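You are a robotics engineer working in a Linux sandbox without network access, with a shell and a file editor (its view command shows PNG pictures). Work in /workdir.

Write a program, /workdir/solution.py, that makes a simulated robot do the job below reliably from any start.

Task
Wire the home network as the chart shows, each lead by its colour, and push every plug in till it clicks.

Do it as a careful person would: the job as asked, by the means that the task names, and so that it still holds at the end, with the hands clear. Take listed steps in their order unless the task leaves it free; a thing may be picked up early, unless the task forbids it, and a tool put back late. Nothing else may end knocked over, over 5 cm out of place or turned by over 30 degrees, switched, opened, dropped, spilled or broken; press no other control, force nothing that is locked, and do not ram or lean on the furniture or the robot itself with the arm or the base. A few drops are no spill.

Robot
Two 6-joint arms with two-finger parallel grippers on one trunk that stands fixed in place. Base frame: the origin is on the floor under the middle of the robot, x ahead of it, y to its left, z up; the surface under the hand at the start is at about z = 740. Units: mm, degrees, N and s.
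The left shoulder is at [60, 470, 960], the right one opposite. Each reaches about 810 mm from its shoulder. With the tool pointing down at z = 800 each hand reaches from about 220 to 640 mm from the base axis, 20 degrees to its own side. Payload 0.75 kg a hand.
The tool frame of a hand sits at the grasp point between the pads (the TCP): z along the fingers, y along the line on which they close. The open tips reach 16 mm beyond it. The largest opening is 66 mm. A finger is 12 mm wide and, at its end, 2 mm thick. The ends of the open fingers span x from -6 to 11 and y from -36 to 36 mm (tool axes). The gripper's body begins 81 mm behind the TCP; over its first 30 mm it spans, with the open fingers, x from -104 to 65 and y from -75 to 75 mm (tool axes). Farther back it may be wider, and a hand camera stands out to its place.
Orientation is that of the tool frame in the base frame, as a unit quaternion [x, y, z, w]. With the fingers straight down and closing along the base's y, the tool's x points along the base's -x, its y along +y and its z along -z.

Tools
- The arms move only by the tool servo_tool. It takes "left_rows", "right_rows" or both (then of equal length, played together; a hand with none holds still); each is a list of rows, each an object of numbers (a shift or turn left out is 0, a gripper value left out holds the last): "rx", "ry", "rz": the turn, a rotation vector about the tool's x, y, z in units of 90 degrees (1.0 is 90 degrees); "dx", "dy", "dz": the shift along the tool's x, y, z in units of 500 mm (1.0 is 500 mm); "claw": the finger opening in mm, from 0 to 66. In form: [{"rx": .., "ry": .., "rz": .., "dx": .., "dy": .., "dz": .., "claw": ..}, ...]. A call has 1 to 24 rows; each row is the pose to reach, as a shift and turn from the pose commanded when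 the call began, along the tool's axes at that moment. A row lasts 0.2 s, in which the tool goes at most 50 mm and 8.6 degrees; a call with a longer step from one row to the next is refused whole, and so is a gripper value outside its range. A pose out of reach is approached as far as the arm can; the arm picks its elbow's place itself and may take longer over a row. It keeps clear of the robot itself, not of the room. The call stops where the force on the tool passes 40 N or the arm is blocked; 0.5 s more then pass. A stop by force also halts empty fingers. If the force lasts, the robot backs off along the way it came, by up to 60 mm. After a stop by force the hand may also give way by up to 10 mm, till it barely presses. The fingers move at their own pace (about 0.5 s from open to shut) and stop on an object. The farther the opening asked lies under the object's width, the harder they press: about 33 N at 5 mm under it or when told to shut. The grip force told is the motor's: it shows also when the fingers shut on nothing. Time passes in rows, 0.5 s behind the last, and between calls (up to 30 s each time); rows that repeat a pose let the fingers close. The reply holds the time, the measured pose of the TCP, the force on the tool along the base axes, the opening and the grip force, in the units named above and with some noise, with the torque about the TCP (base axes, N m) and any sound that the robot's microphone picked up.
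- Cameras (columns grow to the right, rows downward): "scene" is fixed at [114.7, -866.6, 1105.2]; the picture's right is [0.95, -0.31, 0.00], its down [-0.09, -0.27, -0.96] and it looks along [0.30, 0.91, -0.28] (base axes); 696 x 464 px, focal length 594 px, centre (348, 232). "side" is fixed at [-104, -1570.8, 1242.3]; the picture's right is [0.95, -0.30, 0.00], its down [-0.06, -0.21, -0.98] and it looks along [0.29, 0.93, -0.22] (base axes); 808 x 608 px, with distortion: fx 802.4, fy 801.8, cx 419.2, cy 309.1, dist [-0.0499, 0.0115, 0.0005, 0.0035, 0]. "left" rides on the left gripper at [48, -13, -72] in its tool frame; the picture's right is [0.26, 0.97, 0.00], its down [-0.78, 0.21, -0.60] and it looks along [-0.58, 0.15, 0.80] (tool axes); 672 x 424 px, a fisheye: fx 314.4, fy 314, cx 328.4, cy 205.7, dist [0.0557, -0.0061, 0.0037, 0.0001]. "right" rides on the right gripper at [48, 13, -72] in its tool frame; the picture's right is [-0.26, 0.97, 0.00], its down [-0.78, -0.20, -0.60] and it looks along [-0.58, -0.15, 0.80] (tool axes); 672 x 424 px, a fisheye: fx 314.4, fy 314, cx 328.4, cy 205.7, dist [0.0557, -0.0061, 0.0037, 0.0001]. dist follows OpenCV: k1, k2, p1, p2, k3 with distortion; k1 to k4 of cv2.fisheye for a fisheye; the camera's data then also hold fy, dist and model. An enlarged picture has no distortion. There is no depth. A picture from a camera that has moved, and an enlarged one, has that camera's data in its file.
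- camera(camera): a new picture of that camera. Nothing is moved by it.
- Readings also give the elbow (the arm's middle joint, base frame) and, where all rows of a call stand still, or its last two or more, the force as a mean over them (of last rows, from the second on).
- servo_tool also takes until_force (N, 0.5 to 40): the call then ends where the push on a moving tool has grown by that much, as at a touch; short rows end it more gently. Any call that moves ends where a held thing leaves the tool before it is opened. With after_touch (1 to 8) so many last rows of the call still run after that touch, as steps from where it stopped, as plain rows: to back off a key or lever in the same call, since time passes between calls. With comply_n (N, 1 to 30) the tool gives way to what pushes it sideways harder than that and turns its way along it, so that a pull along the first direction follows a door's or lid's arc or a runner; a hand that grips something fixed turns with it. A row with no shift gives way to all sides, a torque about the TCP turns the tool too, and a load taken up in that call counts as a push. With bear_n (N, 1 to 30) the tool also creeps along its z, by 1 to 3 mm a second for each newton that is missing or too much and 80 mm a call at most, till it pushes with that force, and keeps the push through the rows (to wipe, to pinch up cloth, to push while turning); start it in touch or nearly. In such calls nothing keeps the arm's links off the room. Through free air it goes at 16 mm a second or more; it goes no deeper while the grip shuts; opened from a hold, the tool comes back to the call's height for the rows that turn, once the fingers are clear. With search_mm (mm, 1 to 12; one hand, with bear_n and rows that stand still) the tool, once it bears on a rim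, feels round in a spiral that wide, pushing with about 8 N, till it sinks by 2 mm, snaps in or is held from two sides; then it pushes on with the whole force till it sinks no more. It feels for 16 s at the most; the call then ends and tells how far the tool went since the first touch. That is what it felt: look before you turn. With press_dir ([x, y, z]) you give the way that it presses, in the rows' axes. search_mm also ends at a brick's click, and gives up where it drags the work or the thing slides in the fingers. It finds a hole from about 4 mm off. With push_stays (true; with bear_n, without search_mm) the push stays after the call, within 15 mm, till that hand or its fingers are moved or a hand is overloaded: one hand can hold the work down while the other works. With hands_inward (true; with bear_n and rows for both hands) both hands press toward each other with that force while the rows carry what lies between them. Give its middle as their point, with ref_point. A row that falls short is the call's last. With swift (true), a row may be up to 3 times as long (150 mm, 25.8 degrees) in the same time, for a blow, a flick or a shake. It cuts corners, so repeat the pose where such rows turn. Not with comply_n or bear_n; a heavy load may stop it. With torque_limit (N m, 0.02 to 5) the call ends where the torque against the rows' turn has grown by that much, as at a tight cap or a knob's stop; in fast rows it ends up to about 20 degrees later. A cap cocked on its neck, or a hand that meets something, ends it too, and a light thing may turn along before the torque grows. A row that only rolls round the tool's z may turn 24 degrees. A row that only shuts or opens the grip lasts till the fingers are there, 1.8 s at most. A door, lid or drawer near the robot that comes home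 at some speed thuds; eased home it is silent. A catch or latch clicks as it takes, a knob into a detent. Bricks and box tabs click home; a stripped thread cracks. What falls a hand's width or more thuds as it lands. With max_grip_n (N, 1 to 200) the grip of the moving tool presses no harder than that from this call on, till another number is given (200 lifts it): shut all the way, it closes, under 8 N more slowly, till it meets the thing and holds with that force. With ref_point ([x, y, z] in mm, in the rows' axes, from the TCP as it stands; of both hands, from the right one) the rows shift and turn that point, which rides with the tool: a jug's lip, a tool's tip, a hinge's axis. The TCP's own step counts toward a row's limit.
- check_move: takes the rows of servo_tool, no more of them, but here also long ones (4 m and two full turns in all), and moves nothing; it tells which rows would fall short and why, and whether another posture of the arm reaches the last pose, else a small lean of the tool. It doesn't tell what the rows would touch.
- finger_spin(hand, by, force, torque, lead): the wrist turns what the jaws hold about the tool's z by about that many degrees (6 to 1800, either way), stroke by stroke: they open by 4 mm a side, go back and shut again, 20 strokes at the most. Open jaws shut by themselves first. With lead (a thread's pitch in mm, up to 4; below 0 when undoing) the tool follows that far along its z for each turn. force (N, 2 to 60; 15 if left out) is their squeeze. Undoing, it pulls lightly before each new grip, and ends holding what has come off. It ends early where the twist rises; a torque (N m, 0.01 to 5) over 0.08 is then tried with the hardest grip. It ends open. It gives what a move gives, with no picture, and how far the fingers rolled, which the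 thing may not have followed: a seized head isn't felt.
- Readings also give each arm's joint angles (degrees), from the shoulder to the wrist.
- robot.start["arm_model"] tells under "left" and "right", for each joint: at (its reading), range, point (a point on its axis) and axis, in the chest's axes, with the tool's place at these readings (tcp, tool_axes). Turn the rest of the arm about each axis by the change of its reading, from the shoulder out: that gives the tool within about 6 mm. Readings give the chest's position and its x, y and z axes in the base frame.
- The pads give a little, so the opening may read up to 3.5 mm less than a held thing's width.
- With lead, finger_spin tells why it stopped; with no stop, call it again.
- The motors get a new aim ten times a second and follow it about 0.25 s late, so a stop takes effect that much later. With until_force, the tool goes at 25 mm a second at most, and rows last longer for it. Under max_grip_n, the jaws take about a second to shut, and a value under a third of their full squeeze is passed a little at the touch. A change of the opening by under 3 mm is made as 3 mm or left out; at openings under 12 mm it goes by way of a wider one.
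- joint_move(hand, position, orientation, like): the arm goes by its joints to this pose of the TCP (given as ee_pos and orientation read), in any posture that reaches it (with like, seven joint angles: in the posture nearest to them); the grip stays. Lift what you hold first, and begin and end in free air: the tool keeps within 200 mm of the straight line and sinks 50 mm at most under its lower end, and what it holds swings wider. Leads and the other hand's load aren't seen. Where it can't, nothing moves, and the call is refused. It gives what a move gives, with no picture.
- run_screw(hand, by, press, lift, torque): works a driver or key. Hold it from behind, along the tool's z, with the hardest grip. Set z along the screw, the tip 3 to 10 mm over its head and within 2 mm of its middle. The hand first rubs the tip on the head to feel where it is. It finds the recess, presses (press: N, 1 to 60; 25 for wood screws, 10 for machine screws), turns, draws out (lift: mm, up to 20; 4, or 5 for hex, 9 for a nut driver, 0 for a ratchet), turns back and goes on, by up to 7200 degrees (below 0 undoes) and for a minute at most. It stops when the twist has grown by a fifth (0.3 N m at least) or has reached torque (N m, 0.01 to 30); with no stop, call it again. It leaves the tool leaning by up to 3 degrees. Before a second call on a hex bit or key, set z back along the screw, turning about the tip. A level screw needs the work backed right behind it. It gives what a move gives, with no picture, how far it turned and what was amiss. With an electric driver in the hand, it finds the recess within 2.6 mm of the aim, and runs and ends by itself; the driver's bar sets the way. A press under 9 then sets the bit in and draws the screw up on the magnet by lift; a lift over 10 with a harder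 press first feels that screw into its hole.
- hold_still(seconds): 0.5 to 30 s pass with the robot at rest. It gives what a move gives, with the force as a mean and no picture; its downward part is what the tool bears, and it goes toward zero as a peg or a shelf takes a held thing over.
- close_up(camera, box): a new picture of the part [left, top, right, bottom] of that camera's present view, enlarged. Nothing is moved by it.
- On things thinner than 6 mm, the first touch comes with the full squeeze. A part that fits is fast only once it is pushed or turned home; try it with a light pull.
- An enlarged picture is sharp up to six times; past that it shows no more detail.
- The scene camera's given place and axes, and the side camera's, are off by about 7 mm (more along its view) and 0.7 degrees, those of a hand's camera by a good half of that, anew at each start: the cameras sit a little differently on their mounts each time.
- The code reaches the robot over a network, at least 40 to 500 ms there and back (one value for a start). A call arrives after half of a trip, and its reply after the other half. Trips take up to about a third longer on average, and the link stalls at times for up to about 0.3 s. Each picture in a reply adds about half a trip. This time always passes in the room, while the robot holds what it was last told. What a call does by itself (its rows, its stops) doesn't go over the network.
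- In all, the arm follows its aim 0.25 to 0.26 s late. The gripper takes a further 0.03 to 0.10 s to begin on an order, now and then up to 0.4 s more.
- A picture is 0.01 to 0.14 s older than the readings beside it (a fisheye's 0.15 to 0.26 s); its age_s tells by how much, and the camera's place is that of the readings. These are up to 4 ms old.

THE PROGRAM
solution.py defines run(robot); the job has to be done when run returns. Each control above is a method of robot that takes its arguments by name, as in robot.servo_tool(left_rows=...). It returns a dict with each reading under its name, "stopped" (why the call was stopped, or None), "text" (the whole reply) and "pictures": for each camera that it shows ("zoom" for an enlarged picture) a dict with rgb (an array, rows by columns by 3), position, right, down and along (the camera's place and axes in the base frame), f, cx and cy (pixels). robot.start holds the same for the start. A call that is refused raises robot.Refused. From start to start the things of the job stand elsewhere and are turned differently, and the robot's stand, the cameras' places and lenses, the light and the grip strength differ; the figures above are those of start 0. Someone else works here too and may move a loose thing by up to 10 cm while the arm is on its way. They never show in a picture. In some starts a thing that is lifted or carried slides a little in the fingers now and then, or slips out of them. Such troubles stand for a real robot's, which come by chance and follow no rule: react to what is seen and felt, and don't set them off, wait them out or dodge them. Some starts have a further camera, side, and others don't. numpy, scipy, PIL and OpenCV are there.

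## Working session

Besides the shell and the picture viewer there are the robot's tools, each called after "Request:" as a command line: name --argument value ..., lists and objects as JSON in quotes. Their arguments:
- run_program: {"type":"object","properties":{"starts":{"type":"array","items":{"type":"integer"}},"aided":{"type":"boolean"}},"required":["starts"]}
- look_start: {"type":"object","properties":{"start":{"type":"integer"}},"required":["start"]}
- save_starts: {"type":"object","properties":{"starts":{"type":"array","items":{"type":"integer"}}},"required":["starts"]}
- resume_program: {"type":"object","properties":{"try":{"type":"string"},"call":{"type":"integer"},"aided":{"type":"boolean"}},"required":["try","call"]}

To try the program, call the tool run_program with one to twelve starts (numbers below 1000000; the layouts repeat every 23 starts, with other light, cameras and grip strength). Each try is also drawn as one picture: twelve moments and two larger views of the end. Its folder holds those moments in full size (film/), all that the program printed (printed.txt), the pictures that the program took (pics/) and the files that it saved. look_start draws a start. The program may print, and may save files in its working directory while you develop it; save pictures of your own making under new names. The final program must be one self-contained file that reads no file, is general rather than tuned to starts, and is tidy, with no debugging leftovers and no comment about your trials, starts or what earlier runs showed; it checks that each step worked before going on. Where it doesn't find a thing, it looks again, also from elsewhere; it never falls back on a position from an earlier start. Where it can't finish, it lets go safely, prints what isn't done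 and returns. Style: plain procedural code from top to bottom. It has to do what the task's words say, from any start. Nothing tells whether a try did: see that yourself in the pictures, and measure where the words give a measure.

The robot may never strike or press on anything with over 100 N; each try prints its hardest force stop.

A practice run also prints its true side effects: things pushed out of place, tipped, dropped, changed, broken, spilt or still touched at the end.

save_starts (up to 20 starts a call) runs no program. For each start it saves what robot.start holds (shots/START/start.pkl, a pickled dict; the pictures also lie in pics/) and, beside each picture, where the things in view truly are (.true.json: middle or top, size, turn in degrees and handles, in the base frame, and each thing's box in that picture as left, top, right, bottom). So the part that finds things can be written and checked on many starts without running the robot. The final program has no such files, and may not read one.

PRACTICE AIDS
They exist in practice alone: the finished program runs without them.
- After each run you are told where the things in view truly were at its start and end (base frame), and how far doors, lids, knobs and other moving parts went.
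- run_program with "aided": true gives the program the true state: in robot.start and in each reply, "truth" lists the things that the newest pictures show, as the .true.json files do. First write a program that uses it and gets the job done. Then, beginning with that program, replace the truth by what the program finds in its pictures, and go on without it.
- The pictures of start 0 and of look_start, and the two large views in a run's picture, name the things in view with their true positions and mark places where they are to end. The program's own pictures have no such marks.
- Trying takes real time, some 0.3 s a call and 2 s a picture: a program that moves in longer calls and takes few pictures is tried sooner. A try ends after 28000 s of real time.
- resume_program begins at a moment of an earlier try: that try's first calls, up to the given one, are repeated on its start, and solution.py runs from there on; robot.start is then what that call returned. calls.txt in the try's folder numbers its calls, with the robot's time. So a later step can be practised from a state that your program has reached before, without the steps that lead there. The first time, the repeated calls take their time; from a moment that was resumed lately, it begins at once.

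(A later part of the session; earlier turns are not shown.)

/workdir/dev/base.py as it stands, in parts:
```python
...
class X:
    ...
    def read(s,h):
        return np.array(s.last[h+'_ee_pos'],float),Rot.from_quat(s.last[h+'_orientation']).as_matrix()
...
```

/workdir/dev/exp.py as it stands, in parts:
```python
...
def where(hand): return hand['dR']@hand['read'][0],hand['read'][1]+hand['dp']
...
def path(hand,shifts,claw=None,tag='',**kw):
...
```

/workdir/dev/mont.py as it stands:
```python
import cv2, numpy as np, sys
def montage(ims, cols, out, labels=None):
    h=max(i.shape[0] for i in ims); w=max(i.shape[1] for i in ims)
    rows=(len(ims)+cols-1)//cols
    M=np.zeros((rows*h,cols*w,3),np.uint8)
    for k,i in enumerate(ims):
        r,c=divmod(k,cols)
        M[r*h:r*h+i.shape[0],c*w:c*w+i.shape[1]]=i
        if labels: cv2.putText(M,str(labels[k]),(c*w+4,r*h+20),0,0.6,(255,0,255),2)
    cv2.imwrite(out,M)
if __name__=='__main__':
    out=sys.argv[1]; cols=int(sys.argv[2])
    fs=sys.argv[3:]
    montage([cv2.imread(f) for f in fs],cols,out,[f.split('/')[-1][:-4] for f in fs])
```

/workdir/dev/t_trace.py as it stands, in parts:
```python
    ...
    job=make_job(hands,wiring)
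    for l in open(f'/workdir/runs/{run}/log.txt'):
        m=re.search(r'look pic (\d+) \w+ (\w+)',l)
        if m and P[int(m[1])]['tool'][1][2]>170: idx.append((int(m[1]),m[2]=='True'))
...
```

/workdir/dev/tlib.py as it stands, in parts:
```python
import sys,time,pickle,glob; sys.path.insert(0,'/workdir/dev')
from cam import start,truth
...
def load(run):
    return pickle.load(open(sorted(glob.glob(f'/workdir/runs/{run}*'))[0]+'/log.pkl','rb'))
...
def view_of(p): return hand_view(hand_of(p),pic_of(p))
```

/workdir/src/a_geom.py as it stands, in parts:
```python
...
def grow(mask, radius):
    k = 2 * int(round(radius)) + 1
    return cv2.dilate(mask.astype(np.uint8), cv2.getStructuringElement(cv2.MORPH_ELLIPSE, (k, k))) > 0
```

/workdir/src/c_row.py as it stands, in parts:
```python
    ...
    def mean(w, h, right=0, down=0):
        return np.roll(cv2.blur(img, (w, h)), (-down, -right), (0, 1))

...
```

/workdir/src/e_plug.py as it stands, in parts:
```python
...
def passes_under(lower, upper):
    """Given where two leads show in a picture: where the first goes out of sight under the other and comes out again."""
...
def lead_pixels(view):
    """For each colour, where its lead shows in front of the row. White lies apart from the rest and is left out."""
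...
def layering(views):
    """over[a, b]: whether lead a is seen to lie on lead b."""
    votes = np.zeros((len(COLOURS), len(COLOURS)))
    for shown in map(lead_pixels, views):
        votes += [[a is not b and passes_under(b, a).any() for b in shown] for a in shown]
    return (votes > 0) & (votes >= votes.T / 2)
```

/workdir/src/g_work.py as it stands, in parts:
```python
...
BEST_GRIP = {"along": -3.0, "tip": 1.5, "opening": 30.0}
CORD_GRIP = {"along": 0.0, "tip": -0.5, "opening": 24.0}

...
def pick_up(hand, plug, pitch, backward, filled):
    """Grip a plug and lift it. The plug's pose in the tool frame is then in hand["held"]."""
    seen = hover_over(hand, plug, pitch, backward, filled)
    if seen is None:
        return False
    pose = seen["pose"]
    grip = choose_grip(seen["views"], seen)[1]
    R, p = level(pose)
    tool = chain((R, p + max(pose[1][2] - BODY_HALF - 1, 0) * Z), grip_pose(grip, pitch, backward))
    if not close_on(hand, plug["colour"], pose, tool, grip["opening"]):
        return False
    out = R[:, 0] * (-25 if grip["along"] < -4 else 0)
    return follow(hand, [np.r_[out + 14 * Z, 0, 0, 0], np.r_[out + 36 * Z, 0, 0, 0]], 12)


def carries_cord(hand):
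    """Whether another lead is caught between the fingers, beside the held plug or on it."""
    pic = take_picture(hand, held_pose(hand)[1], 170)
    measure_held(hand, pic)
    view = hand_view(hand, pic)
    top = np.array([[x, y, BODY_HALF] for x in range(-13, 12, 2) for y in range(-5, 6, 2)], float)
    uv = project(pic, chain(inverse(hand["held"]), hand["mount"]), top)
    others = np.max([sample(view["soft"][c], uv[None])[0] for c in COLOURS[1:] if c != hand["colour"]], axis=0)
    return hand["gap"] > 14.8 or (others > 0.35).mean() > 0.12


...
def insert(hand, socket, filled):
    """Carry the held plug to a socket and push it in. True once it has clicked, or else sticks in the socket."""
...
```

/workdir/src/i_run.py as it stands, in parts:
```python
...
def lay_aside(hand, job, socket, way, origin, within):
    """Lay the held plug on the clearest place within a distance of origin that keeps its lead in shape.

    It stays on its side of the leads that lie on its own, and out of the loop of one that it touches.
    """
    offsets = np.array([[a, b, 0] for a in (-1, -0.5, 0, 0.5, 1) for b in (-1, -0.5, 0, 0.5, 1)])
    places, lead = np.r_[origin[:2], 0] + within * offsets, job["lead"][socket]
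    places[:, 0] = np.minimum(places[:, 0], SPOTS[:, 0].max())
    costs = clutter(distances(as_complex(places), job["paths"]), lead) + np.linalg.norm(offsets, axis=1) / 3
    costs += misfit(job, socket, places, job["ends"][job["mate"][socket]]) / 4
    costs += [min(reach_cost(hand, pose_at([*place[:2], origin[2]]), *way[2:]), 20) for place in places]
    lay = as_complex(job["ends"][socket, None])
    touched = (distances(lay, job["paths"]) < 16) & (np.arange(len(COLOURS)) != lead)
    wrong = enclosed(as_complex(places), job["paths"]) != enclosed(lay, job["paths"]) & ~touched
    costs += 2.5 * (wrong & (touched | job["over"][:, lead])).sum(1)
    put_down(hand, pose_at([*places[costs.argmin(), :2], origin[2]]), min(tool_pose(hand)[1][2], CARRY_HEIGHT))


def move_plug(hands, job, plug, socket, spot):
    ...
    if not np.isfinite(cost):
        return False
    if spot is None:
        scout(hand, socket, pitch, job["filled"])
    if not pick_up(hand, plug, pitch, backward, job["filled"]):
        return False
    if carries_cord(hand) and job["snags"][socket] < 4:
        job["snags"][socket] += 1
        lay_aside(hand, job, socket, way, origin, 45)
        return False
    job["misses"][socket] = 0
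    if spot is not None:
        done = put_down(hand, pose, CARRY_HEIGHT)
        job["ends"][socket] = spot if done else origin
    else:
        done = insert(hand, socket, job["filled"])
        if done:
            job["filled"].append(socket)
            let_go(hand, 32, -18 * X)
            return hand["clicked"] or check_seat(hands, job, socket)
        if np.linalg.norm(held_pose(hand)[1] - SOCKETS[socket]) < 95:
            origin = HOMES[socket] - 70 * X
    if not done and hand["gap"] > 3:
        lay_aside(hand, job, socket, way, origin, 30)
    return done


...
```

View /workdir/viz/a.png

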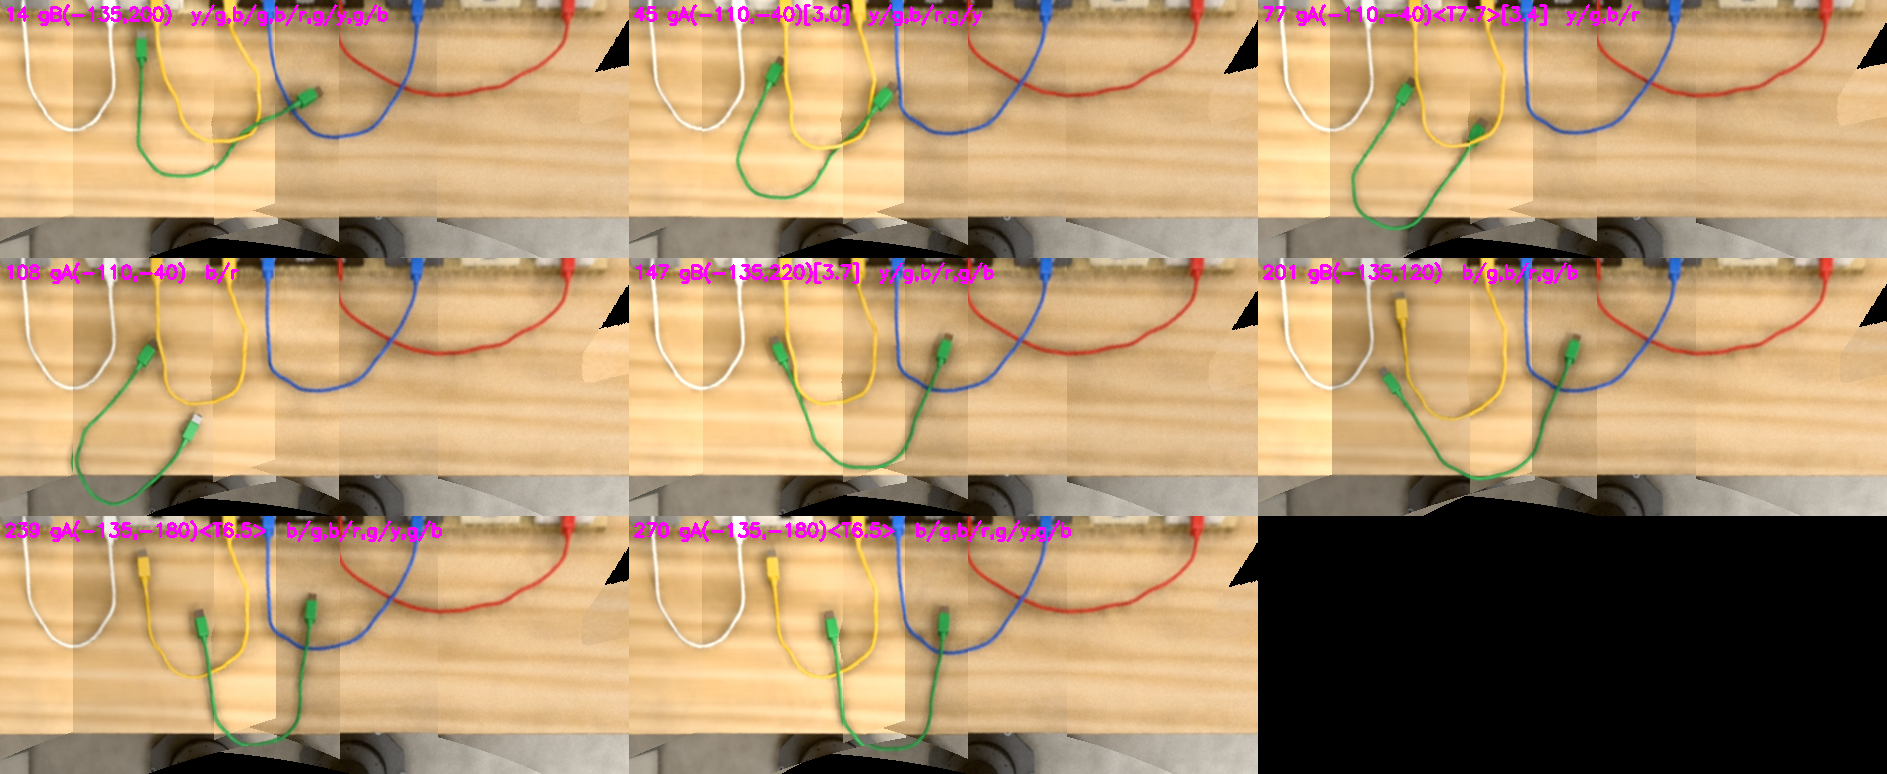

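```bash
cd /workdir; cat > dev/t_over2.py <<'E'
import sys,re; sys.path.insert(0,'/workdir/dev')
from tlib import *
crops=[]; lab=[]
for run in sys.argv[1:]:
    P=load(run)['pics']; idx=[]; last=set()
    for l in open(f'/workdir/runs/{run}/log.txt'):
        m=re.search(r'look pic (\d+) \w+ (\w+)',l)
        if m and P[int(m[1])]['tool'][1][2]>170: idx.append(int(m[1]))
        m=re.search(r'\[(\d+)\] plan .*\| over (.*)',l)
        if m:
            ov=m[2].strip().split(','); both={o for o in ov if o[::-1] in ov and o<o[::-1]}
            for o in both-last:
                a,b=['wybgr'.index(c) for c in o[::2]]; out=[]
                for i in idx[-6:]:
                    v=view_of(P[i]); s=lead_pixels(v); ab,ba=passes_under(s[b],s[a]),passes_under(s[a],s[b])
                    if ab.any() or ba.any():
                        out.append((int(ab.sum()),int(ba.sum()))); y,x=np.argwhere(ab if ab.any() else ba).mean(0).astype(int)
                        if ab.any() and len(crops)<24:
                            im=v['pic']['rgb'][...,::-1].copy(); mk=np.dstack([s[a],s[b],ab]).astype(np.uint8)*255
                            cut=lambda z:cv2.resize(np.pad(z,((25,25),(25,25),(0,0)))[y:y+50,x:x+50],None,fx=3,fy=3,interpolation=cv2.INTER_NEAREST)
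                            crops.append(np.hstack([cut(im),cut(mk)])); lab.append(f'{run[-6:]} {m[1]} {o}')
                print(run,m[1],o,out)
            last=both; idx=[]
montage(crops,4,'/workdir/viz/a.png',lab)
E
python3 dev/t_over2.py 026_start5 017_start8 017_start13 017_start4 017_start7; grep -B3 -A22 "carries_cord True" runs/026_start5/log.txt | sed -E 's/ +/ /g; s/\[[ 0-9-]*\]$//' | cut -c1-190 | grep -v "fit pic"
```

```text
026_start5 14 g/y [(215, 213), (0, 205), (202, 454), (197, 172), (195, 166)]
026_start5 14 b/g [(225, 275), (213, 289), (0, 317), (0, 307)]
026_start5 201 b/g [(193, 236), (188, 231), (0, 273), (211, 236), (198, 216)]
017_start8 181 b/y [(0, 133), (0, 147), (151, 0)]
017_start8 294 r/y [(139, 103), (0, 108)]
017_start8 437 b/y []
017_start8 548 b/y [(126, 0), (0, 202), (0, 195)]
017_start8 1358 b/g [(0, 220), (0, 237), (223, 268), (220, 219), (192, 233)]
017_start8 1435 g/r [(0, 104), (240, 0), (196, 0)]
017_start8 1511 b/g [(0, 211), (222, 238), (0, 265), (209, 194), (198, 229)]
017_start8 1775 b/g [(0, 216), (223, 244), (225, 265), (0, 176), (196, 233)]
017_start8 1890 b/g [(0, 213), (220, 244), (0, 273), (223, 217), (194, 228)]
017_start13 862 b/g [(231, 226), (194, 238), (200, 226), (0, 257), (212, 228), (193, 206)]
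017_start7 62 b/r [(302, 516), (0, 550), (295, 248)]
017_start7 530 g/y [(235, 0), (0, 291)]
017_start7 1292 g/y [(200, 187)]
017_start7 1489 g/y [(547, 81), (660, 26), (370, 11), (291, 0), (144, 0), (132, 143)]
 [161] held True <[-122.2 190.3 42.1] [-1.9 5.7 27.4]> TRUE [-120. 190. 38.] h27.0 t90
 [161] < carries_cord True
 [161] > put_down left <[-158.2 211.5 7.5] [ 0. 0. 24.1]> 53.81
 [162] . l d [-34.4 24.4 -9.6] at [-173.1 202.1 42.8] nose [-150.5 212. 30.7] [ 0.7 1.1 22.3] F [ 1.6 -2.1 -1.7] gap 14.8 ['heard: pop'] 
 [163] . l d [14. 9.1 2.9] at [-159.1 211.8 45.7] nose [-136.5 222.2 34.1] [ 0.2 -0.2 23.9] F [ 0.5 -1.9 -2. ] gap 14.8 
 [164] . l d [ 0.4 -1.4 -25.3] at [-158. 209.3 29.2] nose [-135.3 219.6 17.5] [-0.9 -0.3 24.1] F [-1.5 0. 1.4] gap 14.8 
 [165] . l d [-0.8 1.5 -8.8] at [-156.5 209.2 24.4] nose [-133.8 219.4 12.9] [-1.2 -0.6 24.1] F [-1.4 2.5 6.4] gap 14.8 
 [165] > unload left
 [166] . l d [ 2. -0.1 3.5] at [-156.3 209.2 24.2] nose [-133.6 219.4 12.6] [-1.2 -0.5 24.1] F [-1.8 1.7 5.1] gap 14.8 
 [167] . l d [ 0.8 -0.6 2.6] at [-156.4 209.4 24.1] nose [-133.7 219.6 12.4] [-1. -0.3 24. ] F [-0.5 0.6 1.9] gap 14.8 
 [167] < unload None
 [168] . l d [0. 0. 0.] at [-156.6 209.6 23.9] nose [-133.9 219.7 12.2] [-1. -0.1 23.7] F [-1. 0.3 0.1] gap 27.8 
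 [169] . l d [ 0.9 -1.1 60. ] at [-158.3 212. 74.6] F [-0.6 0.3 -2.8] gap 27.8 
 [169] < put_down True
[169] < move_plug False
[170] . l d [ 0. 0. 45.4] at [-159.4 209.7 120.7] F [ 0.3 0.1 -2.5] gap 27.8 
[171] . l d [ 35.2 150. 128.7] at [-232.1 324.7 266.9] F [ 0.4 -0.7 -1.5] gap 27.8 
[172] . l d [0. 0. 0.] at [-232.6 324.6 268.3] F [ 1.3 -0.7 -1.6] gap 65.8 
 [173] . r d [ 11.9 280.9 3.8] at [-250.1 -18.9 244.5] F [-1.3 -4.8 -1.5] gap 65.8 
 [174] . r d [ 8.1 2.1 19.7] at [-245.1 -14.6 264.3] F [-1.3 -3.1 -1.9] gap 65.8 
 [175] look pic 41 right True (76, 0.93) [-537. 17.1 -739.5] [ 3.9 2.9 -1.5]
 [176] . r d [ 9. -142.5 -7.3] at [-228.2 -150.9 266.8] F [2.1 2.6 0. ] gap 65.8 
 [177] look pic 42 right True (90, 0.83) [-533.3 21.4 -737.3] [ 4.6 1.5 -2.4]
 [178] . r d [ -18.1 -138.9 -11.1] at [-237.9 -291. 276.1] F [2.8 0.6 0.6] gap 65.8 
```

View /workdir/viz/a.png

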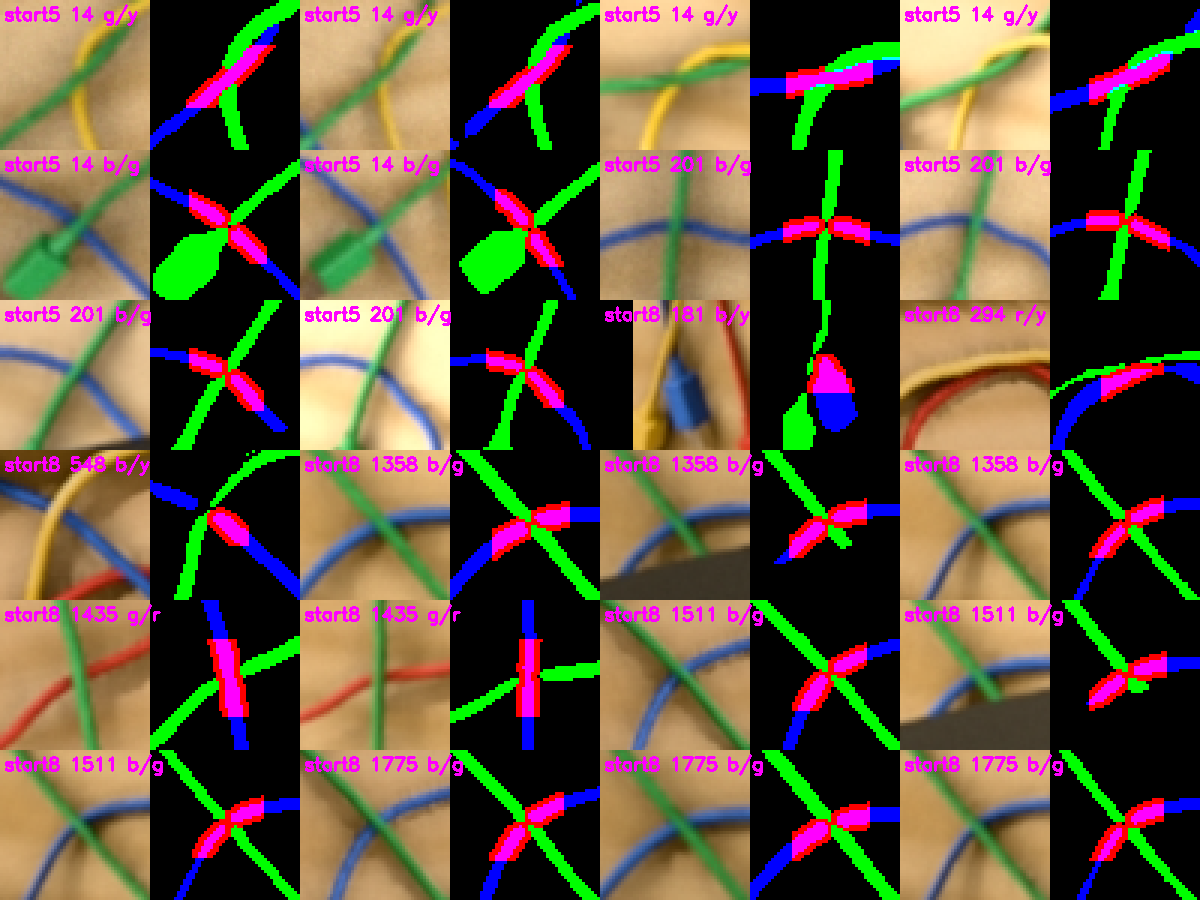

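```bash
cd /workdir; cat > /tmp/b.py <<'E'
import sys,re; sys.path.insert(0,'/workdir/dev')
from tlib import *
def gaps(lower, upper):
    count, label, stats, _ = cv2.connectedComponentsWithStats(lower.astype(np.uint8))
    label = np.where((stats[:, cv2.CC_STAT_AREA] > 25)[label], label, 0).astype(np.float32)
    cover = grow(upper, 2) & (label == 0)
    high, low = label, np.where(label > 0, label, count)
    for _ in range(13):
        high, low = np.where(cover, cv2.dilate(high, None), high), np.where(cover, cv2.erode(low, None), low)
    m=cover & (high > low); out=[]
    if not m.any(): return out
    n,lab=cv2.connectedComponents(m.astype(np.uint8))
    for k in range(1,n):
        h,l=high[lab==k].max(),low[lab==k].min()
        d=[cv2.distanceTransform((label!=q).astype(np.uint8),cv2.DIST_L2,3) for q in(h,l)]
        t=np.where(lab==k,d[0]+d[1],99); y,x=np.unravel_index(t.argmin(),t.shape); out.append((round(float(t.min()),1),x,y))
    return out
import collections; S=collections.defaultdict(list)
for run in sys.argv[1:]:
    P=load(run)['pics']; idx=[]; n=0
    for l in open(f'/workdir/runs/{run}/log.txt'):
        m=re.search(r'look pic (\d+) \w+ (\w+)',l)
        if m and P[int(m[1])]['tool'][1][2]>170: idx.append(int(m[1]))
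        m=re.search(r'\[(\d+)\] plan .*\| over (.*)',l)
        if m:
            n+=1
            if n%3==0 and n<26:
              for i in idx[-6:]:
                s=lead_pixels(view_of(P[i]))
                for a in range(1,5):
                    for b in range(a+1,5):
                        A,B=gaps(s[b],s[a]),gaps(s[a],s[b]); key='wybgr'[a]+'/'+'wybgr'[b]
                        for g in A:
                            o=[h for h in B if np.hypot(g[1]-h[1],g[2]-h[2])<9]
                            if o: S[key+' both'].append((g[0],o[0][0]))
                            else: S[key].append(g[0])
                        for h in B:
                            if not [g for g in A if np.hypot(g[1]-h[1],g[2]-h[2])<9]: S[key[::-1]].append(h[0])
            idx=[]
for k,v in sorted(S.items()): print(k,len(v),v[:14] if 'both' in k else np.percentile(v,[0,5,25,50,90]).round(1))
E
python3 /tmp/b.py 026_start5 017_start8 017_start13 017_start4 017_start7 017_start9 016_start11 016_start19 016_start20 016_start1
```

```text
b/g 4 [ 7.6  8.   9.4 10.2 11. ]
b/g both 14 [(3.7, 5.7), (3.7, 5.7), (2.9, 4.8), (2.7, 4.6), (2.3, 3.7), (3.3, 5.2), (3.7, 5.1), (3.7, 4.1), (3.7, 5.1), (2.3, 4.1), (4.1, 4.1), (2.9, 4.8), (3.3, 4.8), (2.3, 5.2)]
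b/r 136 [ 3.3  7.3  7.8  8.6 13.3]
b/r both 3 [(13.2, 4.8), (4.2, 4.8), (12.3, 6.6)]
b/y 3 [ 2.9  3.7  7.1 11.3 12.7]
g/b 49 [ 4.8  5.1  5.2  5.7 10.7]
g/r 22 [ 5.7  5.7  7.1  8.7 14.5]
g/y 84 [ 3.8  4.3  4.8  7.2 14. ]
r/b 36 [ 5.2  5.7  7.5  8.  10.2]
r/g 20 [ 7.5  7.8  8.5  9.4 12. ]
r/y 24 [ 6.8  7.9  8.8 10.  12.5]
y/b 11 [ 8.2  8.2  8.9  9.6 13.4]
y/b both 1 [(7.9, 7.4)]
y/g 82 [ 4.1  4.8  7.5  8.6 15.2]
y/r 16 [ 6.1  6.6  7.1  8.2 12.9]
```

```bash
cd /workdir; python3 - <<'E'
p='src/e_plug.py'; s=open(p).read()
s=s.replace('''    count, label, stats, _ = cv2.connectedComponentsWithStats(lower.astype(np.uint8))
    label = np.where((stats[:, cv2.CC_STAT_AREA] > 25)[label], label, 0).astype(np.float32)
''','''    count, label = cv2.connectedComponents(cv2.dilate(lower.astype(np.uint8), None))
    label = np.where(lower & (np.bincount(label[lower], minlength=count) > 25)[label], label, 0).astype(np.float32)
''')
s=s.replace("    return (votes > 0) & (votes >= votes.T / 2)","    return votes > votes.T / 2")
open(p,'w').write(s)
E
cat > /tmp/c.py <<'E'
import sys,re; sys.path.insert(0,'/workdir/dev')
from tlib import *
for run in sys.argv[1:]:
    P=load(run)['pics']; idx=[]; out=[]; n=0
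    for l in open(f'/workdir/runs/{run}/log.txt'):
        m=re.search(r'look pic (\d+) \w+ (\w+)',l)
        if m and P[int(m[1])]['tool'][1][2]>170: idx.append(int(m[1]))
        m=re.search(r'\[(\d+)\] plan .*\| over (.*)',l)
        if m:
            if len(idx)==6 and n<22:
                n+=1; old=set(m[2].strip().split(','))-{''}; ov=layering([view_of(P[i]) for i in idx]); new={'wybgr'[a]+'/'+'wybgr'[b] for a,b in zip(*np.nonzero(ov))}
                if old!=new: out.append(f"{m[1]}:"+''.join(' -'+o+('*' if o[::-1] in new else '') for o in old-new)+''.join(' +'+o for o in new-old))
            idx=[]
    print(run,n,out)
E
python3 /tmp/c.py 026_start5 025_start5 017_start8 017_start13 017_start4 017_start7 017_start9 017_start5
```

```text
026_start5 8 ['14: -b/g*', '201: -b/g*', '239: -b/g*', '270: -b/g*']
025_start5 10 ['14: -b/g*', '149: -b/y*', '230: -b/g*', '260: -b/g*', '300: -y/b -g/y* -b/y']
017_start8 22 ['126: +b/y', '181: -b/y*', '294: -r/y*', '548: -b/y*', '982: +g/y']
017_start13 18 ['862: -b/g*']
017_start4 22 []
017_start7 11 ['137: -b/r*']
017_start9 10 []
017_start5 22 ['745: -b/g*', '994: -b/g*']
```

```bash
cd /workdir; python3 - <<'E'
p='src/i_run.py'; s=open(p).read()
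s=s.replace('''        lay_aside(hand, job, socket, way, origin, 45)
''','''        lay_aside(hand, job, socket, way, origin + 20 * X, (10, 45, 0))
''').replace("lay_aside(hand, job, socket, way, origin, 30)","lay_aside(hand, job, socket, way, origin, (30, 30, 0))")
s=s.replace("on the clearest place within a distance of origin","on the clearest place within these distances of origin")
open(p,'w').write(s)
p='src/g_work.py'; s=open(p).read()
s=s.replace('hand["gap"] > 14.8 or','hand["gap"] > PLUG_GAP or')
s=s.replace('(-25 if grip["along"] < -4 else 0)','(-25 if grip["along"] < -4 and hand["gap"] < PLUG_GAP else 0)')
s=s.replace('CORD_GRIP = {','PLUG_GAP = 14.35\nCORD_GRIP = {')
open(p,'w').write(s)
E
./build.sh; python3 -m pyflakes solution.py 2>&1 | head
```

```text
python3.13: No module named pyflakes
```

Request:
run_program --starts '[15,17,18,21,22,28,30,31,32]' --aided true

```text
start 15: the program ran to its end; ended at 1551 s after 995 calls; force stops 0; side effects: none; picture: runs/027_start15/film.png
truly, at the start (base frame, mm): yellow lead middle [312.0, 1.0, 743.0]; yellow plug middle [418.0, 67.0, 747.0], turned -84.0 degrees; yellow plug middle [429.0, -42.0, 747.0], turned -84.0 degrees; blue lead middle [364.0, -317.0, 743.0]; blue plug middle [474.0, -256.0, 747.0], turned -87.0 degrees; blue plug middle [480.0, -366.0, 747.0], turned -87.0 degrees; green lead middle [341.0, 138.0, 743.0]; green plug middle [416.0, 238.0, 747.0], turned -63.0 degrees; green plug middle [466.0, 140.0, 747.0], turned -63.0 degrees; red lead middle [257.0, -62.0, 744.0]; red plug middle [369.0, -6.0, 748.0], turned -89.0 degrees; red plug middle [370.0, -116.0, 747.0], turned -90.0 degrees; white lead middle [412.0, 358.0, 748.0]; white plug middle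 [472.0, 293.0, 747.0], turned -97.0 degrees
truly, at the end (base frame, mm): yellow lead middle [402.0, 162.0, 755.0]; yellow plug middle [513.0, 215.0, 772.0], turned -91.0 degrees; yellow plug middle [512.0, 109.0, 773.0], turned -88.0 degrees; blue lead middle [409.0, -43.0, 755.0]; blue plug middle [513.0, 59.0, 773.0], turned -88.0 degrees; blue plug middle [512.0, -144.0, 773.0], turned -91.0 degrees; green lead middle [419.0, -120.0, 759.0]; green plug middle [513.0, 10.0, 773.0], turned -89.0 degrees; green plug middle [513.0, -250.0, 772.0], turned -90.0 degrees; red lead middle [437.0, -195.0, 755.0]; red plug middle [513.0, -41.0, 773.0], turned -89.0 degrees; red plug middle [513.0, -350.0, 773.0], turned -91.0 degrees; white lead middle [430.0, 334.0, 754.0]; white plug middle [511.0, 275.0, 772.0], turned -90.0 degrees

start 17: the program ran to its end; ended at 1202 s after 750 calls; force stops 0; side effects: none; picture: runs/027_start17/film.png
truly, at the start (base frame, mm): yellow lead middle [346.0, 36.0, 743.0]; yellow plug middle [448.0, 109.0, 747.0], turned -81.0 degrees; yellow plug middle [466.0, 0.0, 747.0], turned -81.0 degrees; blue lead middle [258.0, -223.0, 742.0]; blue plug middle [351.0, -139.0, 747.0], turned -74.0 degrees; blue plug middle [381.0, -245.0, 747.0], turned -74.0 degrees; green lead middle [347.0, 232.0, 743.0]; green plug middle [447.0, 308.0, 747.0], turned -79.0 degrees; green plug middle [468.0, 200.0, 747.0], turned -79.0 degrees; red lead middle [301.0, -133.0, 744.0]; red plug middle [411.0, -73.0, 747.0], turned -87.0 degrees; red plug middle [416.0, -183.0, 747.0], turned -87.0 degrees; white lead middle [403.0, 420.0, 748.0]; white plug middle [449.0, 359.0, 747.0], turned -93.0 degrees
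truly, at the end (base frame, mm): yellow lead middle [402.0, 214.0, 756.0]; yellow plug middle [513.0, 265.0, 773.0], turned -90.0 degrees; yellow plug middle [513.0, 160.0, 773.0], turned -92.0 degrees; blue lead middle [409.0, 6.0, 756.0]; blue plug middle [513.0, 109.0, 773.0], turned -88.0 degrees; blue plug middle [513.0, -95.0, 773.0], turned -91.0 degrees; green lead middle [418.0, -71.0, 760.0]; green plug middle [512.0, 59.0, 773.0], turned -88.0 degrees; green plug middle [513.0, -200.0, 773.0], turned -90.0 degrees; red lead middle [435.0, -146.0, 759.0]; red plug middle [513.0, 9.0, 773.0], turned -88.0 degrees; red plug middle [513.0, -300.0, 773.0], turned -91.0 degrees; white lead middle [430.0, 384.0, 754.0]; white plug middle [512.0, 325.0, 772.0], turned -90.0 degrees

start 18: the program ran to its end; ended at 1487 s after 854 calls; force stops 1, the hardest at 40 N; side effects: none; picture: runs/027_start18/film.png
truly, at the start (base frame, mm): yellow lead middle [301.0, 33.0, 743.0]; yellow plug middle [408.0, 93.0, 747.0], turned -90.0 degrees; yellow plug middle [419.0, -18.0, 747.0], turned -87.0 degrees; blue lead middle [260.0, -290.0, 743.0]; blue plug middle [353.0, -206.0, 747.0], turned -74.0 degrees; blue plug middle [383.0, -312.0, 747.0], turned -74.0 degrees; green lead middle [260.0, 122.0, 744.0]; green plug middle [373.0, 157.0, 747.0], turned -101.0 degrees; green plug middle [368.0, 50.0, 747.0], turned -101.0 degrees; red lead middle [251.0, -94.0, 743.0]; red plug middle [370.0, -55.0, 747.0], turned -98.0 degrees; red plug middle [355.0, -164.0, 747.0], turned -98.0 degrees; white lead middle [364.0, 392.0, 748.0]; white plug middle [424.0, 312.0, 747.0], turned -93.0 degrees; wiring chart middle [706.0, 201.0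, 873.0], turned -92.0 degrees
truly, at the end (base frame, mm): yellow lead middle [352.0, 213.0, 756.0]; yellow plug middle [463.0, 265.0, 773.0], turned -90.0 degrees; yellow plug middle [463.0, 160.0, 773.0], turned -90.0 degrees; blue lead middle [359.0, 5.0, 758.0]; blue plug middle [463.0, 109.0, 773.0], turned -88.0 degrees; blue plug middle [463.0, -95.0, 773.0], turned -89.0 degrees; green lead middle [369.0, -71.0, 754.0]; green plug middle [463.0, 59.0, 773.0], turned -88.0 degrees; green plug middle [463.0, -199.0, 773.0], turned -92.0 degrees; red lead middle [386.0, -147.0, 755.0]; red plug middle [463.0, 9.0, 773.0], turned -86.0 degrees; red plug middle [463.0, -300.0, 773.0], turned -90.0 degrees; white lead middle [380.0, 388.0, 754.0]; white plug middle [462.0, 325.0, 772.0], turned -90.0 degrees

start 21: the program ran to its end; ended at 1501 s after 916 calls; force stops 0; side effects: none; picture: runs/027_start21/film.png
truly, at the start (base frame, mm): yellow lead middle [311.0, 1.0, 744.0]; yellow plug middle [403.0, 89.0, 748.0], turned -75.0 degrees; yellow plug middle [439.0, -43.0, 747.0], turned -85.0 degrees; blue lead middle [345.0, -388.0, 743.0]; blue plug middle [439.0, -306.0, 747.0], turned -75.0 degrees; blue plug middle [468.0, -412.0, 747.0], turned -75.0 degrees; green lead middle [323.0, 121.0, 743.0]; green plug middle [451.0, 125.0, 747.0], turned -117.0 degrees; green plug middle [383.0, -3.0, 747.0], turned -132.0 degrees; red lead middle [359.0, -147.0, 743.0]; red plug middle [474.0, -97.0, 747.0], turned -92.0 degrees; red plug middle [470.0, -206.0, 747.0], turned -92.0 degrees; white lead middle [406.0, 369.0, 748.0]; white plug middle [457.0, 309.0, 747.0], turned -94.0 degrees
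truly, at the end (base frame, mm): yellow lead middle [402.0, 162.0, 755.0]; yellow plug middle [513.0, 215.0, 773.0], turned -90.0 degrees; yellow plug middle [513.0, 109.0, 773.0], turned -88.0 degrees; blue lead middle [408.0, -44.0, 755.0]; blue plug middle [512.0, 59.0, 772.0], turned -88.0 degrees; blue plug middle [513.0, -145.0, 773.0], turned -91.0 degrees; green lead middle [419.0, -119.0, 755.0]; green plug middle [513.0, 9.0, 773.0], turned -89.0 degrees; green plug middle [513.0, -250.0, 773.0], turned -92.0 degrees; red lead middle [437.0, -196.0, 756.0]; red plug middle [513.0, -41.0, 773.0], turned -89.0 degrees; red plug middle [513.0, -350.0, 773.0], turned -90.0 degrees; white lead middle [430.0, 334.0, 753.0]; white plug middle [511.0, 274.0, 772.0], turned -89.0 degrees

start 22: the program ran to its end; ended at 1417 s after 854 calls; force stops 0; side effects: none; picture: runs/027_start22/film.png
truly, at the start (base frame, mm): yellow lead middle [349.0, 77.0, 750.0]; yellow plug middle [445.0, 157.0, 747.0], turned -78.0 degrees; yellow plug middle [468.0, 50.0, 748.0], turned -78.0 degrees; blue lead middle [337.0, -264.0, 743.0]; blue plug middle [462.0, -269.0, 747.0], turned -118.0 degrees; blue plug middle [410.0, -366.0, 747.0], turned -118.0 degrees; green lead middle [256.0, 64.0, 742.0]; green plug middle [362.0, 130.0, 747.0], turned -84.0 degrees; green plug middle [373.0, 20.0, 747.0], turned -84.0 degrees; red lead middle [360.0, -72.0, 743.0]; red plug middle [473.0, -20.0, 747.0], turned -91.0 degrees; red plug middle [471.0, -130.0, 747.0], turned -91.0 degrees; white lead middle [399.0, 364.0, 748.0]; white plug middle [434.0, 289.0, 747.0], turned -95.0 degrees; wiring chart middle [788.0, 161.0, 873.0], turned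 -99.0 degrees
truly, at the end (base frame, mm): yellow lead middle [403.0, 161.0, 760.0]; yellow plug middle [513.0, 215.0, 773.0], turned -90.0 degrees; yellow plug middle [513.0, 111.0, 773.0], turned -92.0 degrees; blue lead middle [409.0, -43.0, 755.0]; blue plug middle [513.0, 59.0, 773.0], turned -88.0 degrees; blue plug middle [513.0, -145.0, 773.0], turned -91.0 degrees; green lead middle [419.0, -121.0, 760.0]; green plug middle [513.0, 10.0, 773.0], turned -89.0 degrees; green plug middle [513.0, -250.0, 773.0], turned -89.0 degrees; red lead middle [435.0, -195.0, 756.0]; red plug middle [513.0, -41.0, 773.0], turned -87.0 degrees; red plug middle [513.0, -349.0, 773.0], turned -92.0 degrees; white lead middle [430.0, 336.0, 755.0]; white plug middle [511.0, 274.0, 773.0], turned -88.0 degrees

start 28: the program ran to its end; ended at 1518 s after 969 calls; force stops 1, the hardest at 40 N; side effects: none; picture: runs/027_start28/film.png
truly, at the start (base frame, mm): yellow lead middle [344.0, -58.0, 743.0]; yellow plug middle [451.0, 9.0, 747.0], turned -84.0 degrees; yellow plug middle [462.0, -101.0, 747.0], turned -84.0 degrees; blue lead middle [301.0, -370.0, 743.0]; blue plug middle [401.0, -295.0, 747.0], turned -79.0 degrees; blue plug middle [422.0, -403.0, 747.0], turned -79.0 degrees; green lead middle [323.0, 179.0, 743.0]; green plug middle [448.0, 191.0, 747.0], turned -111.0 degrees; green plug middle [409.0, 88.0, 747.0], turned -111.0 degrees; red lead middle [359.0, -227.0, 743.0]; red plug middle [466.0, -162.0, 747.0], turned -85.0 degrees; red plug middle [476.0, -271.0, 747.0], turned -85.0 degrees; white lead middle [414.0, 304.0, 748.0]; white plug middle [477.0, 241.0, 747.0], turned -88.0 degrees
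truly, at the end (base frame, mm): yellow lead middle [402.0, 112.0, 756.0]; yellow plug middle [513.0, 165.0, 773.0], turned -92.0 degrees; yellow plug middle [513.0, 59.0, 773.0], turned -88.0 degrees; blue lead middle [410.0, -92.0, 756.0]; blue plug middle [513.0, 10.0, 773.0], turned -92.0 degrees; blue plug middle [513.0, -195.0, 773.0], turned -91.0 degrees; green lead middle [418.0, -170.0, 759.0]; green plug middle [513.0, -41.0, 773.0], turned -88.0 degrees; green plug middle [513.0, -300.0, 773.0], turned -92.0 degrees; red lead middle [436.0, -245.0, 757.0]; red plug middle [513.0, -91.0, 773.0], turned -89.0 degrees; red plug middle [513.0, -400.0, 773.0], turned -92.0 degrees; white lead middle [430.0, 288.0, 753.0]; white plug middle [511.0, 225.0, 772.0], turned -89.0 degrees

start 30: the program ran to its end; ended at 1624 s after 871 calls; force stops 0; side effects: none; picture: runs/027_start30/film.png
truly, at the start (base frame, mm): yellow lead middle [310.0, -24.0, 743.0]; yellow plug middle [412.0, 48.0, 747.0], turned -81.0 degrees; yellow plug middle [431.0, -61.0, 747.0], turned -83.0 degrees; blue lead middle [275.0, -180.0, 743.0]; blue plug middle [395.0, -143.0, 747.0], turned -98.0 degrees; blue plug middle [378.0, -252.0, 747.0], turned -99.0 degrees; green lead middle [276.0, 143.0, 743.0]; green plug middle [389.0, 196.0, 747.0], turned -91.0 degrees; green plug middle [387.0, 86.0, 747.0], turned -91.0 degrees; red lead middle [245.0, 9.0, 745.0]; red plug middle [369.0, -11.0, 748.0], turned -125.0 degrees; red plug middle [302.0, -103.0, 748.0], turned -126.0 degrees; white lead middle [355.0, 342.0, 748.0]; white plug middle [399.0, 268.0, 747.0], turned -84.0 degrees; wiring chart middle [734.0, 93.0, 873.0], turned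 -82.0 degrees
truly, at the end (base frame, mm): yellow lead middle [352.0, 163.0, 756.0]; yellow plug middle [463.0, 215.0, 773.0], turned -89.0 degrees; yellow plug middle [463.0, 110.0, 773.0], turned -92.0 degrees; blue lead middle [360.0, -45.0, 755.0]; blue plug middle [463.0, 59.0, 773.0], turned -88.0 degrees; blue plug middle [463.0, -146.0, 773.0], turned -88.0 degrees; green lead middle [368.0, -120.0, 759.0]; green plug middle [463.0, 9.0, 773.0], turned -88.0 degrees; green plug middle [463.0, -250.0, 773.0], turned -92.0 degrees; red lead middle [385.0, -196.0, 761.0]; red plug middle [463.0, -41.0, 773.0], turned -88.0 degrees; red plug middle [463.0, -350.0, 773.0], turned -92.0 degrees; white lead middle [380.0, 338.0, 755.0]; white plug middle [462.0, 275.0, 773.0], turned -89.0 degrees

start 31: the program ran to its end; ended at 1784 s after 998 calls; force stops 0; side effects: none; picture: runs/027_start31/film.png
truly, at the start (base frame, mm): yellow lead middle [348.0, 52.0, 744.0]; yellow plug middle [468.0, 91.0, 747.0], turned -99.0 degrees; yellow plug middle [451.0, -18.0, 747.0], turned -97.0 degrees; blue lead middle [328.0, -194.0, 743.0]; blue plug middle [431.0, -123.0, 747.0], turned -81.0 degrees; blue plug middle [448.0, -231.0, 747.0], turned -81.0 degrees; green lead middle [292.0, 157.0, 745.0]; green plug middle [413.0, 183.0, 747.0], turned -104.0 degrees; green plug middle [388.0, 74.0, 748.0], turned -106.0 degrees; red lead middle [342.0, -13.0, 743.0]; red plug middle [455.0, 39.0, 747.0], turned -91.0 degrees; red plug middle [453.0, -71.0, 747.0], turned -91.0 degrees; white lead middle [411.0, 388.0, 748.0]; white plug middle [465.0, 311.0, 747.0], turned -88.0 degrees
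truly, at the end (base frame, mm): yellow lead middle [402.0, 214.0, 756.0]; yellow plug middle [513.0, 265.0, 773.0], turned -90.0 degrees; yellow plug middle [513.0, 160.0, 773.0], turned -91.0 degrees; blue lead middle [410.0, 7.0, 755.0]; blue plug middle [513.0, 111.0, 773.0], turned -92.0 degrees; blue plug middle [513.0, -95.0, 773.0], turned -90.0 degrees; green lead middle [418.0, -70.0, 759.0]; green plug middle [513.0, 59.0, 773.0], turned -88.0 degrees; green plug middle [513.0, -199.0, 773.0], turned -92.0 degrees; red lead middle [436.0, -146.0, 757.0]; red plug middle [513.0, 10.0, 773.0], turned -89.0 degrees; red plug middle [513.0, -300.0, 773.0], turned -91.0 degrees; white lead middle [430.0, 388.0, 754.0]; white plug middle [511.0, 325.0, 772.0], turned -90.0 degrees

start 32: the program ran to its end; ended at 1662 s after 1025 calls; force stops 1, the hardest at 42 N; side effects: none; picture: runs/027_start32/film.png
truly, at the start (base frame, mm): yellow lead middle [340.0, 96.0, 744.0]; yellow plug middle [458.0, 143.0, 747.0], turned -94.0 degrees; yellow plug middle [447.0, 34.0, 747.0], turned -94.0 degrees; blue lead middle [256.0, -149.0, 744.0]; blue plug middle [383.0, -148.0, 747.0], turned -114.0 degrees; blue plug middle [334.0, -244.0, 747.0], turned -113.0 degrees; green lead middle [311.0, 63.0, 743.0]; green plug middle [433.0, 91.0, 747.0], turned -103.0 degrees; green plug middle [408.0, -16.0, 747.0], turned -103.0 degrees; red lead middle [317.0, -128.0, 743.0]; red plug middle [437.0, -88.0, 747.0], turned -95.0 degrees; red plug middle [421.0, -197.0, 747.0], turned -99.0 degrees; white lead middle [400.0, 359.0, 748.0]; white plug middle [437.0, 295.0, 747.0], turned -82.0 degrees
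truly, at the end (base frame, mm): yellow lead middle [402.0, 163.0, 756.0]; yellow plug middle [513.0, 215.0, 773.0], turned -91.0 degrees; yellow plug middle [513.0, 109.0, 773.0], turned -89.0 degrees; blue lead middle [427.0, -83.0, 762.0]; blue plug middle [513.0, 59.0, 773.0], turned -88.0 degrees; blue plug middle [512.0, -146.0, 773.0], turned -88.0 degrees; green lead middle [423.0, -107.0, 765.0]; green plug middle [513.0, 9.0, 773.0], turned -89.0 degrees; green plug middle [513.0, -250.0, 773.0], turned -91.0 degrees; red lead middle [435.0, -193.0, 763.0]; red plug middle [512.0, -41.0, 773.0], turned -87.0 degrees; red plug middle [513.0, -350.0, 773.0], turned -92.0 degrees; white lead middle [430.0, 339.0, 755.0]; white plug middle [512.0, 275.0, 773.0], turned -90.0 degrees
```

```bash
cd /workdir; python3 dev/sum.py 027
```

```text
027_start15: rA(-85,-240) gA(-85,-20) wB! rB(-85,-160) yB! UNFIT@226 INS@226 bA(-85,-360) yB! gA(-60,140) yA! rB! bB(-110,-120) bA! rA! bB(-110,20) bB! gA(-110,-80) gB!<T2.9>[1.5] gA![1.8] UNFIT@894 INS@894 gA! | calls 995 cpu 373
027_start17: yB! gA(-85,40) yA! rB! rA! bB(-110,-60) gB(-85,140) bA! bB! gA(-110,-120) gB! gA! wB! NOCLICK@693 | calls 750 cpu 256
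027_start18: wB! gA(-85,-80) gB! yB! yA![3.9] UNFIT@276 INS@276 gA! rB! bB(-85,-140) bA(-85,-200) bB! STOP@548 bA! rA!<T2.2>[3.2] STOP@645 rA!<T2.2>[3.7] INS@689 yA! STOP@759 rA! | calls 854 cpu 286
027_start21: rA(-110,-300) wB! yB! gB(-110,60) yA(-85,120) rB! bA(-85,-400) gA(-85,-180) gB! gA! bB(-85,-120) bA! bB(-110,20) rA! bB! rim UNFIT@745 INS@745 yA! bB! | calls 916 cpu 325
027_start22: wB! rB! yB! bB(-110,-120) rA! bA(-60,-240) yA(-85,140) bB(-110,-60) bA! gA(-110,-100) bB(-110,20) bB! gB! gA![2.5] UNFIT@698 INS@698 yA! gA! | calls 854 cpu 288
027_start28: yA(-110,-40) yB! rB(-60,0) gA(-110,40) rB! bB(-110,-120) yA! bA! gB(-135,120)[3.2] rA! bB! NOCLICK@575 STOP@577 INS@577 wB! NOCLICK@647 NOCLICK@664 gA(-110,-100) gB! gA! bB! | calls 969 cpu 314
027_start30: rA(-60,-300)[1.3] rB(-60,-240) wB! yB! yA(-60,100) bB(-85,-40) rB! rA! bA![1.6] UNFIT@451 INS@451 bB! gA(-110,-80) yA(-85,-60) gB![1.9] yA! gA! bA! | calls 871 cpu 340
027_start31: wB! gB(-85,120) yB(-110,80) gA(-110,-120) yA(-85,20) gB(-135,140) yB! rB! yA(-60,140) gA(-85,40) bA(-85,-280) bB(-110,-20) rA(-60,-240) bA! rA! gA(-135,-120) yA(-85,-60) gB! yA! gA! bB! | calls 998 cpu 432
027_start32: bB(-85,-80) bA! wB! yB! rB! yA(-85,120) rA! gB(-135,80) gB(-110,160) gA(-110,-100)[2.4] CORD@501 gA(-110,-100) bB(-110,20) DRAGT@574 bB! gB! yA! gA!<T6.5>[3.5] DRAGT@784 gA![3.4] CORD@821 CLOSE[] gA![2.3] STOP@918 INS@918 STOP@922 PUT@922 gA! | calls 1025 cpu 365
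```

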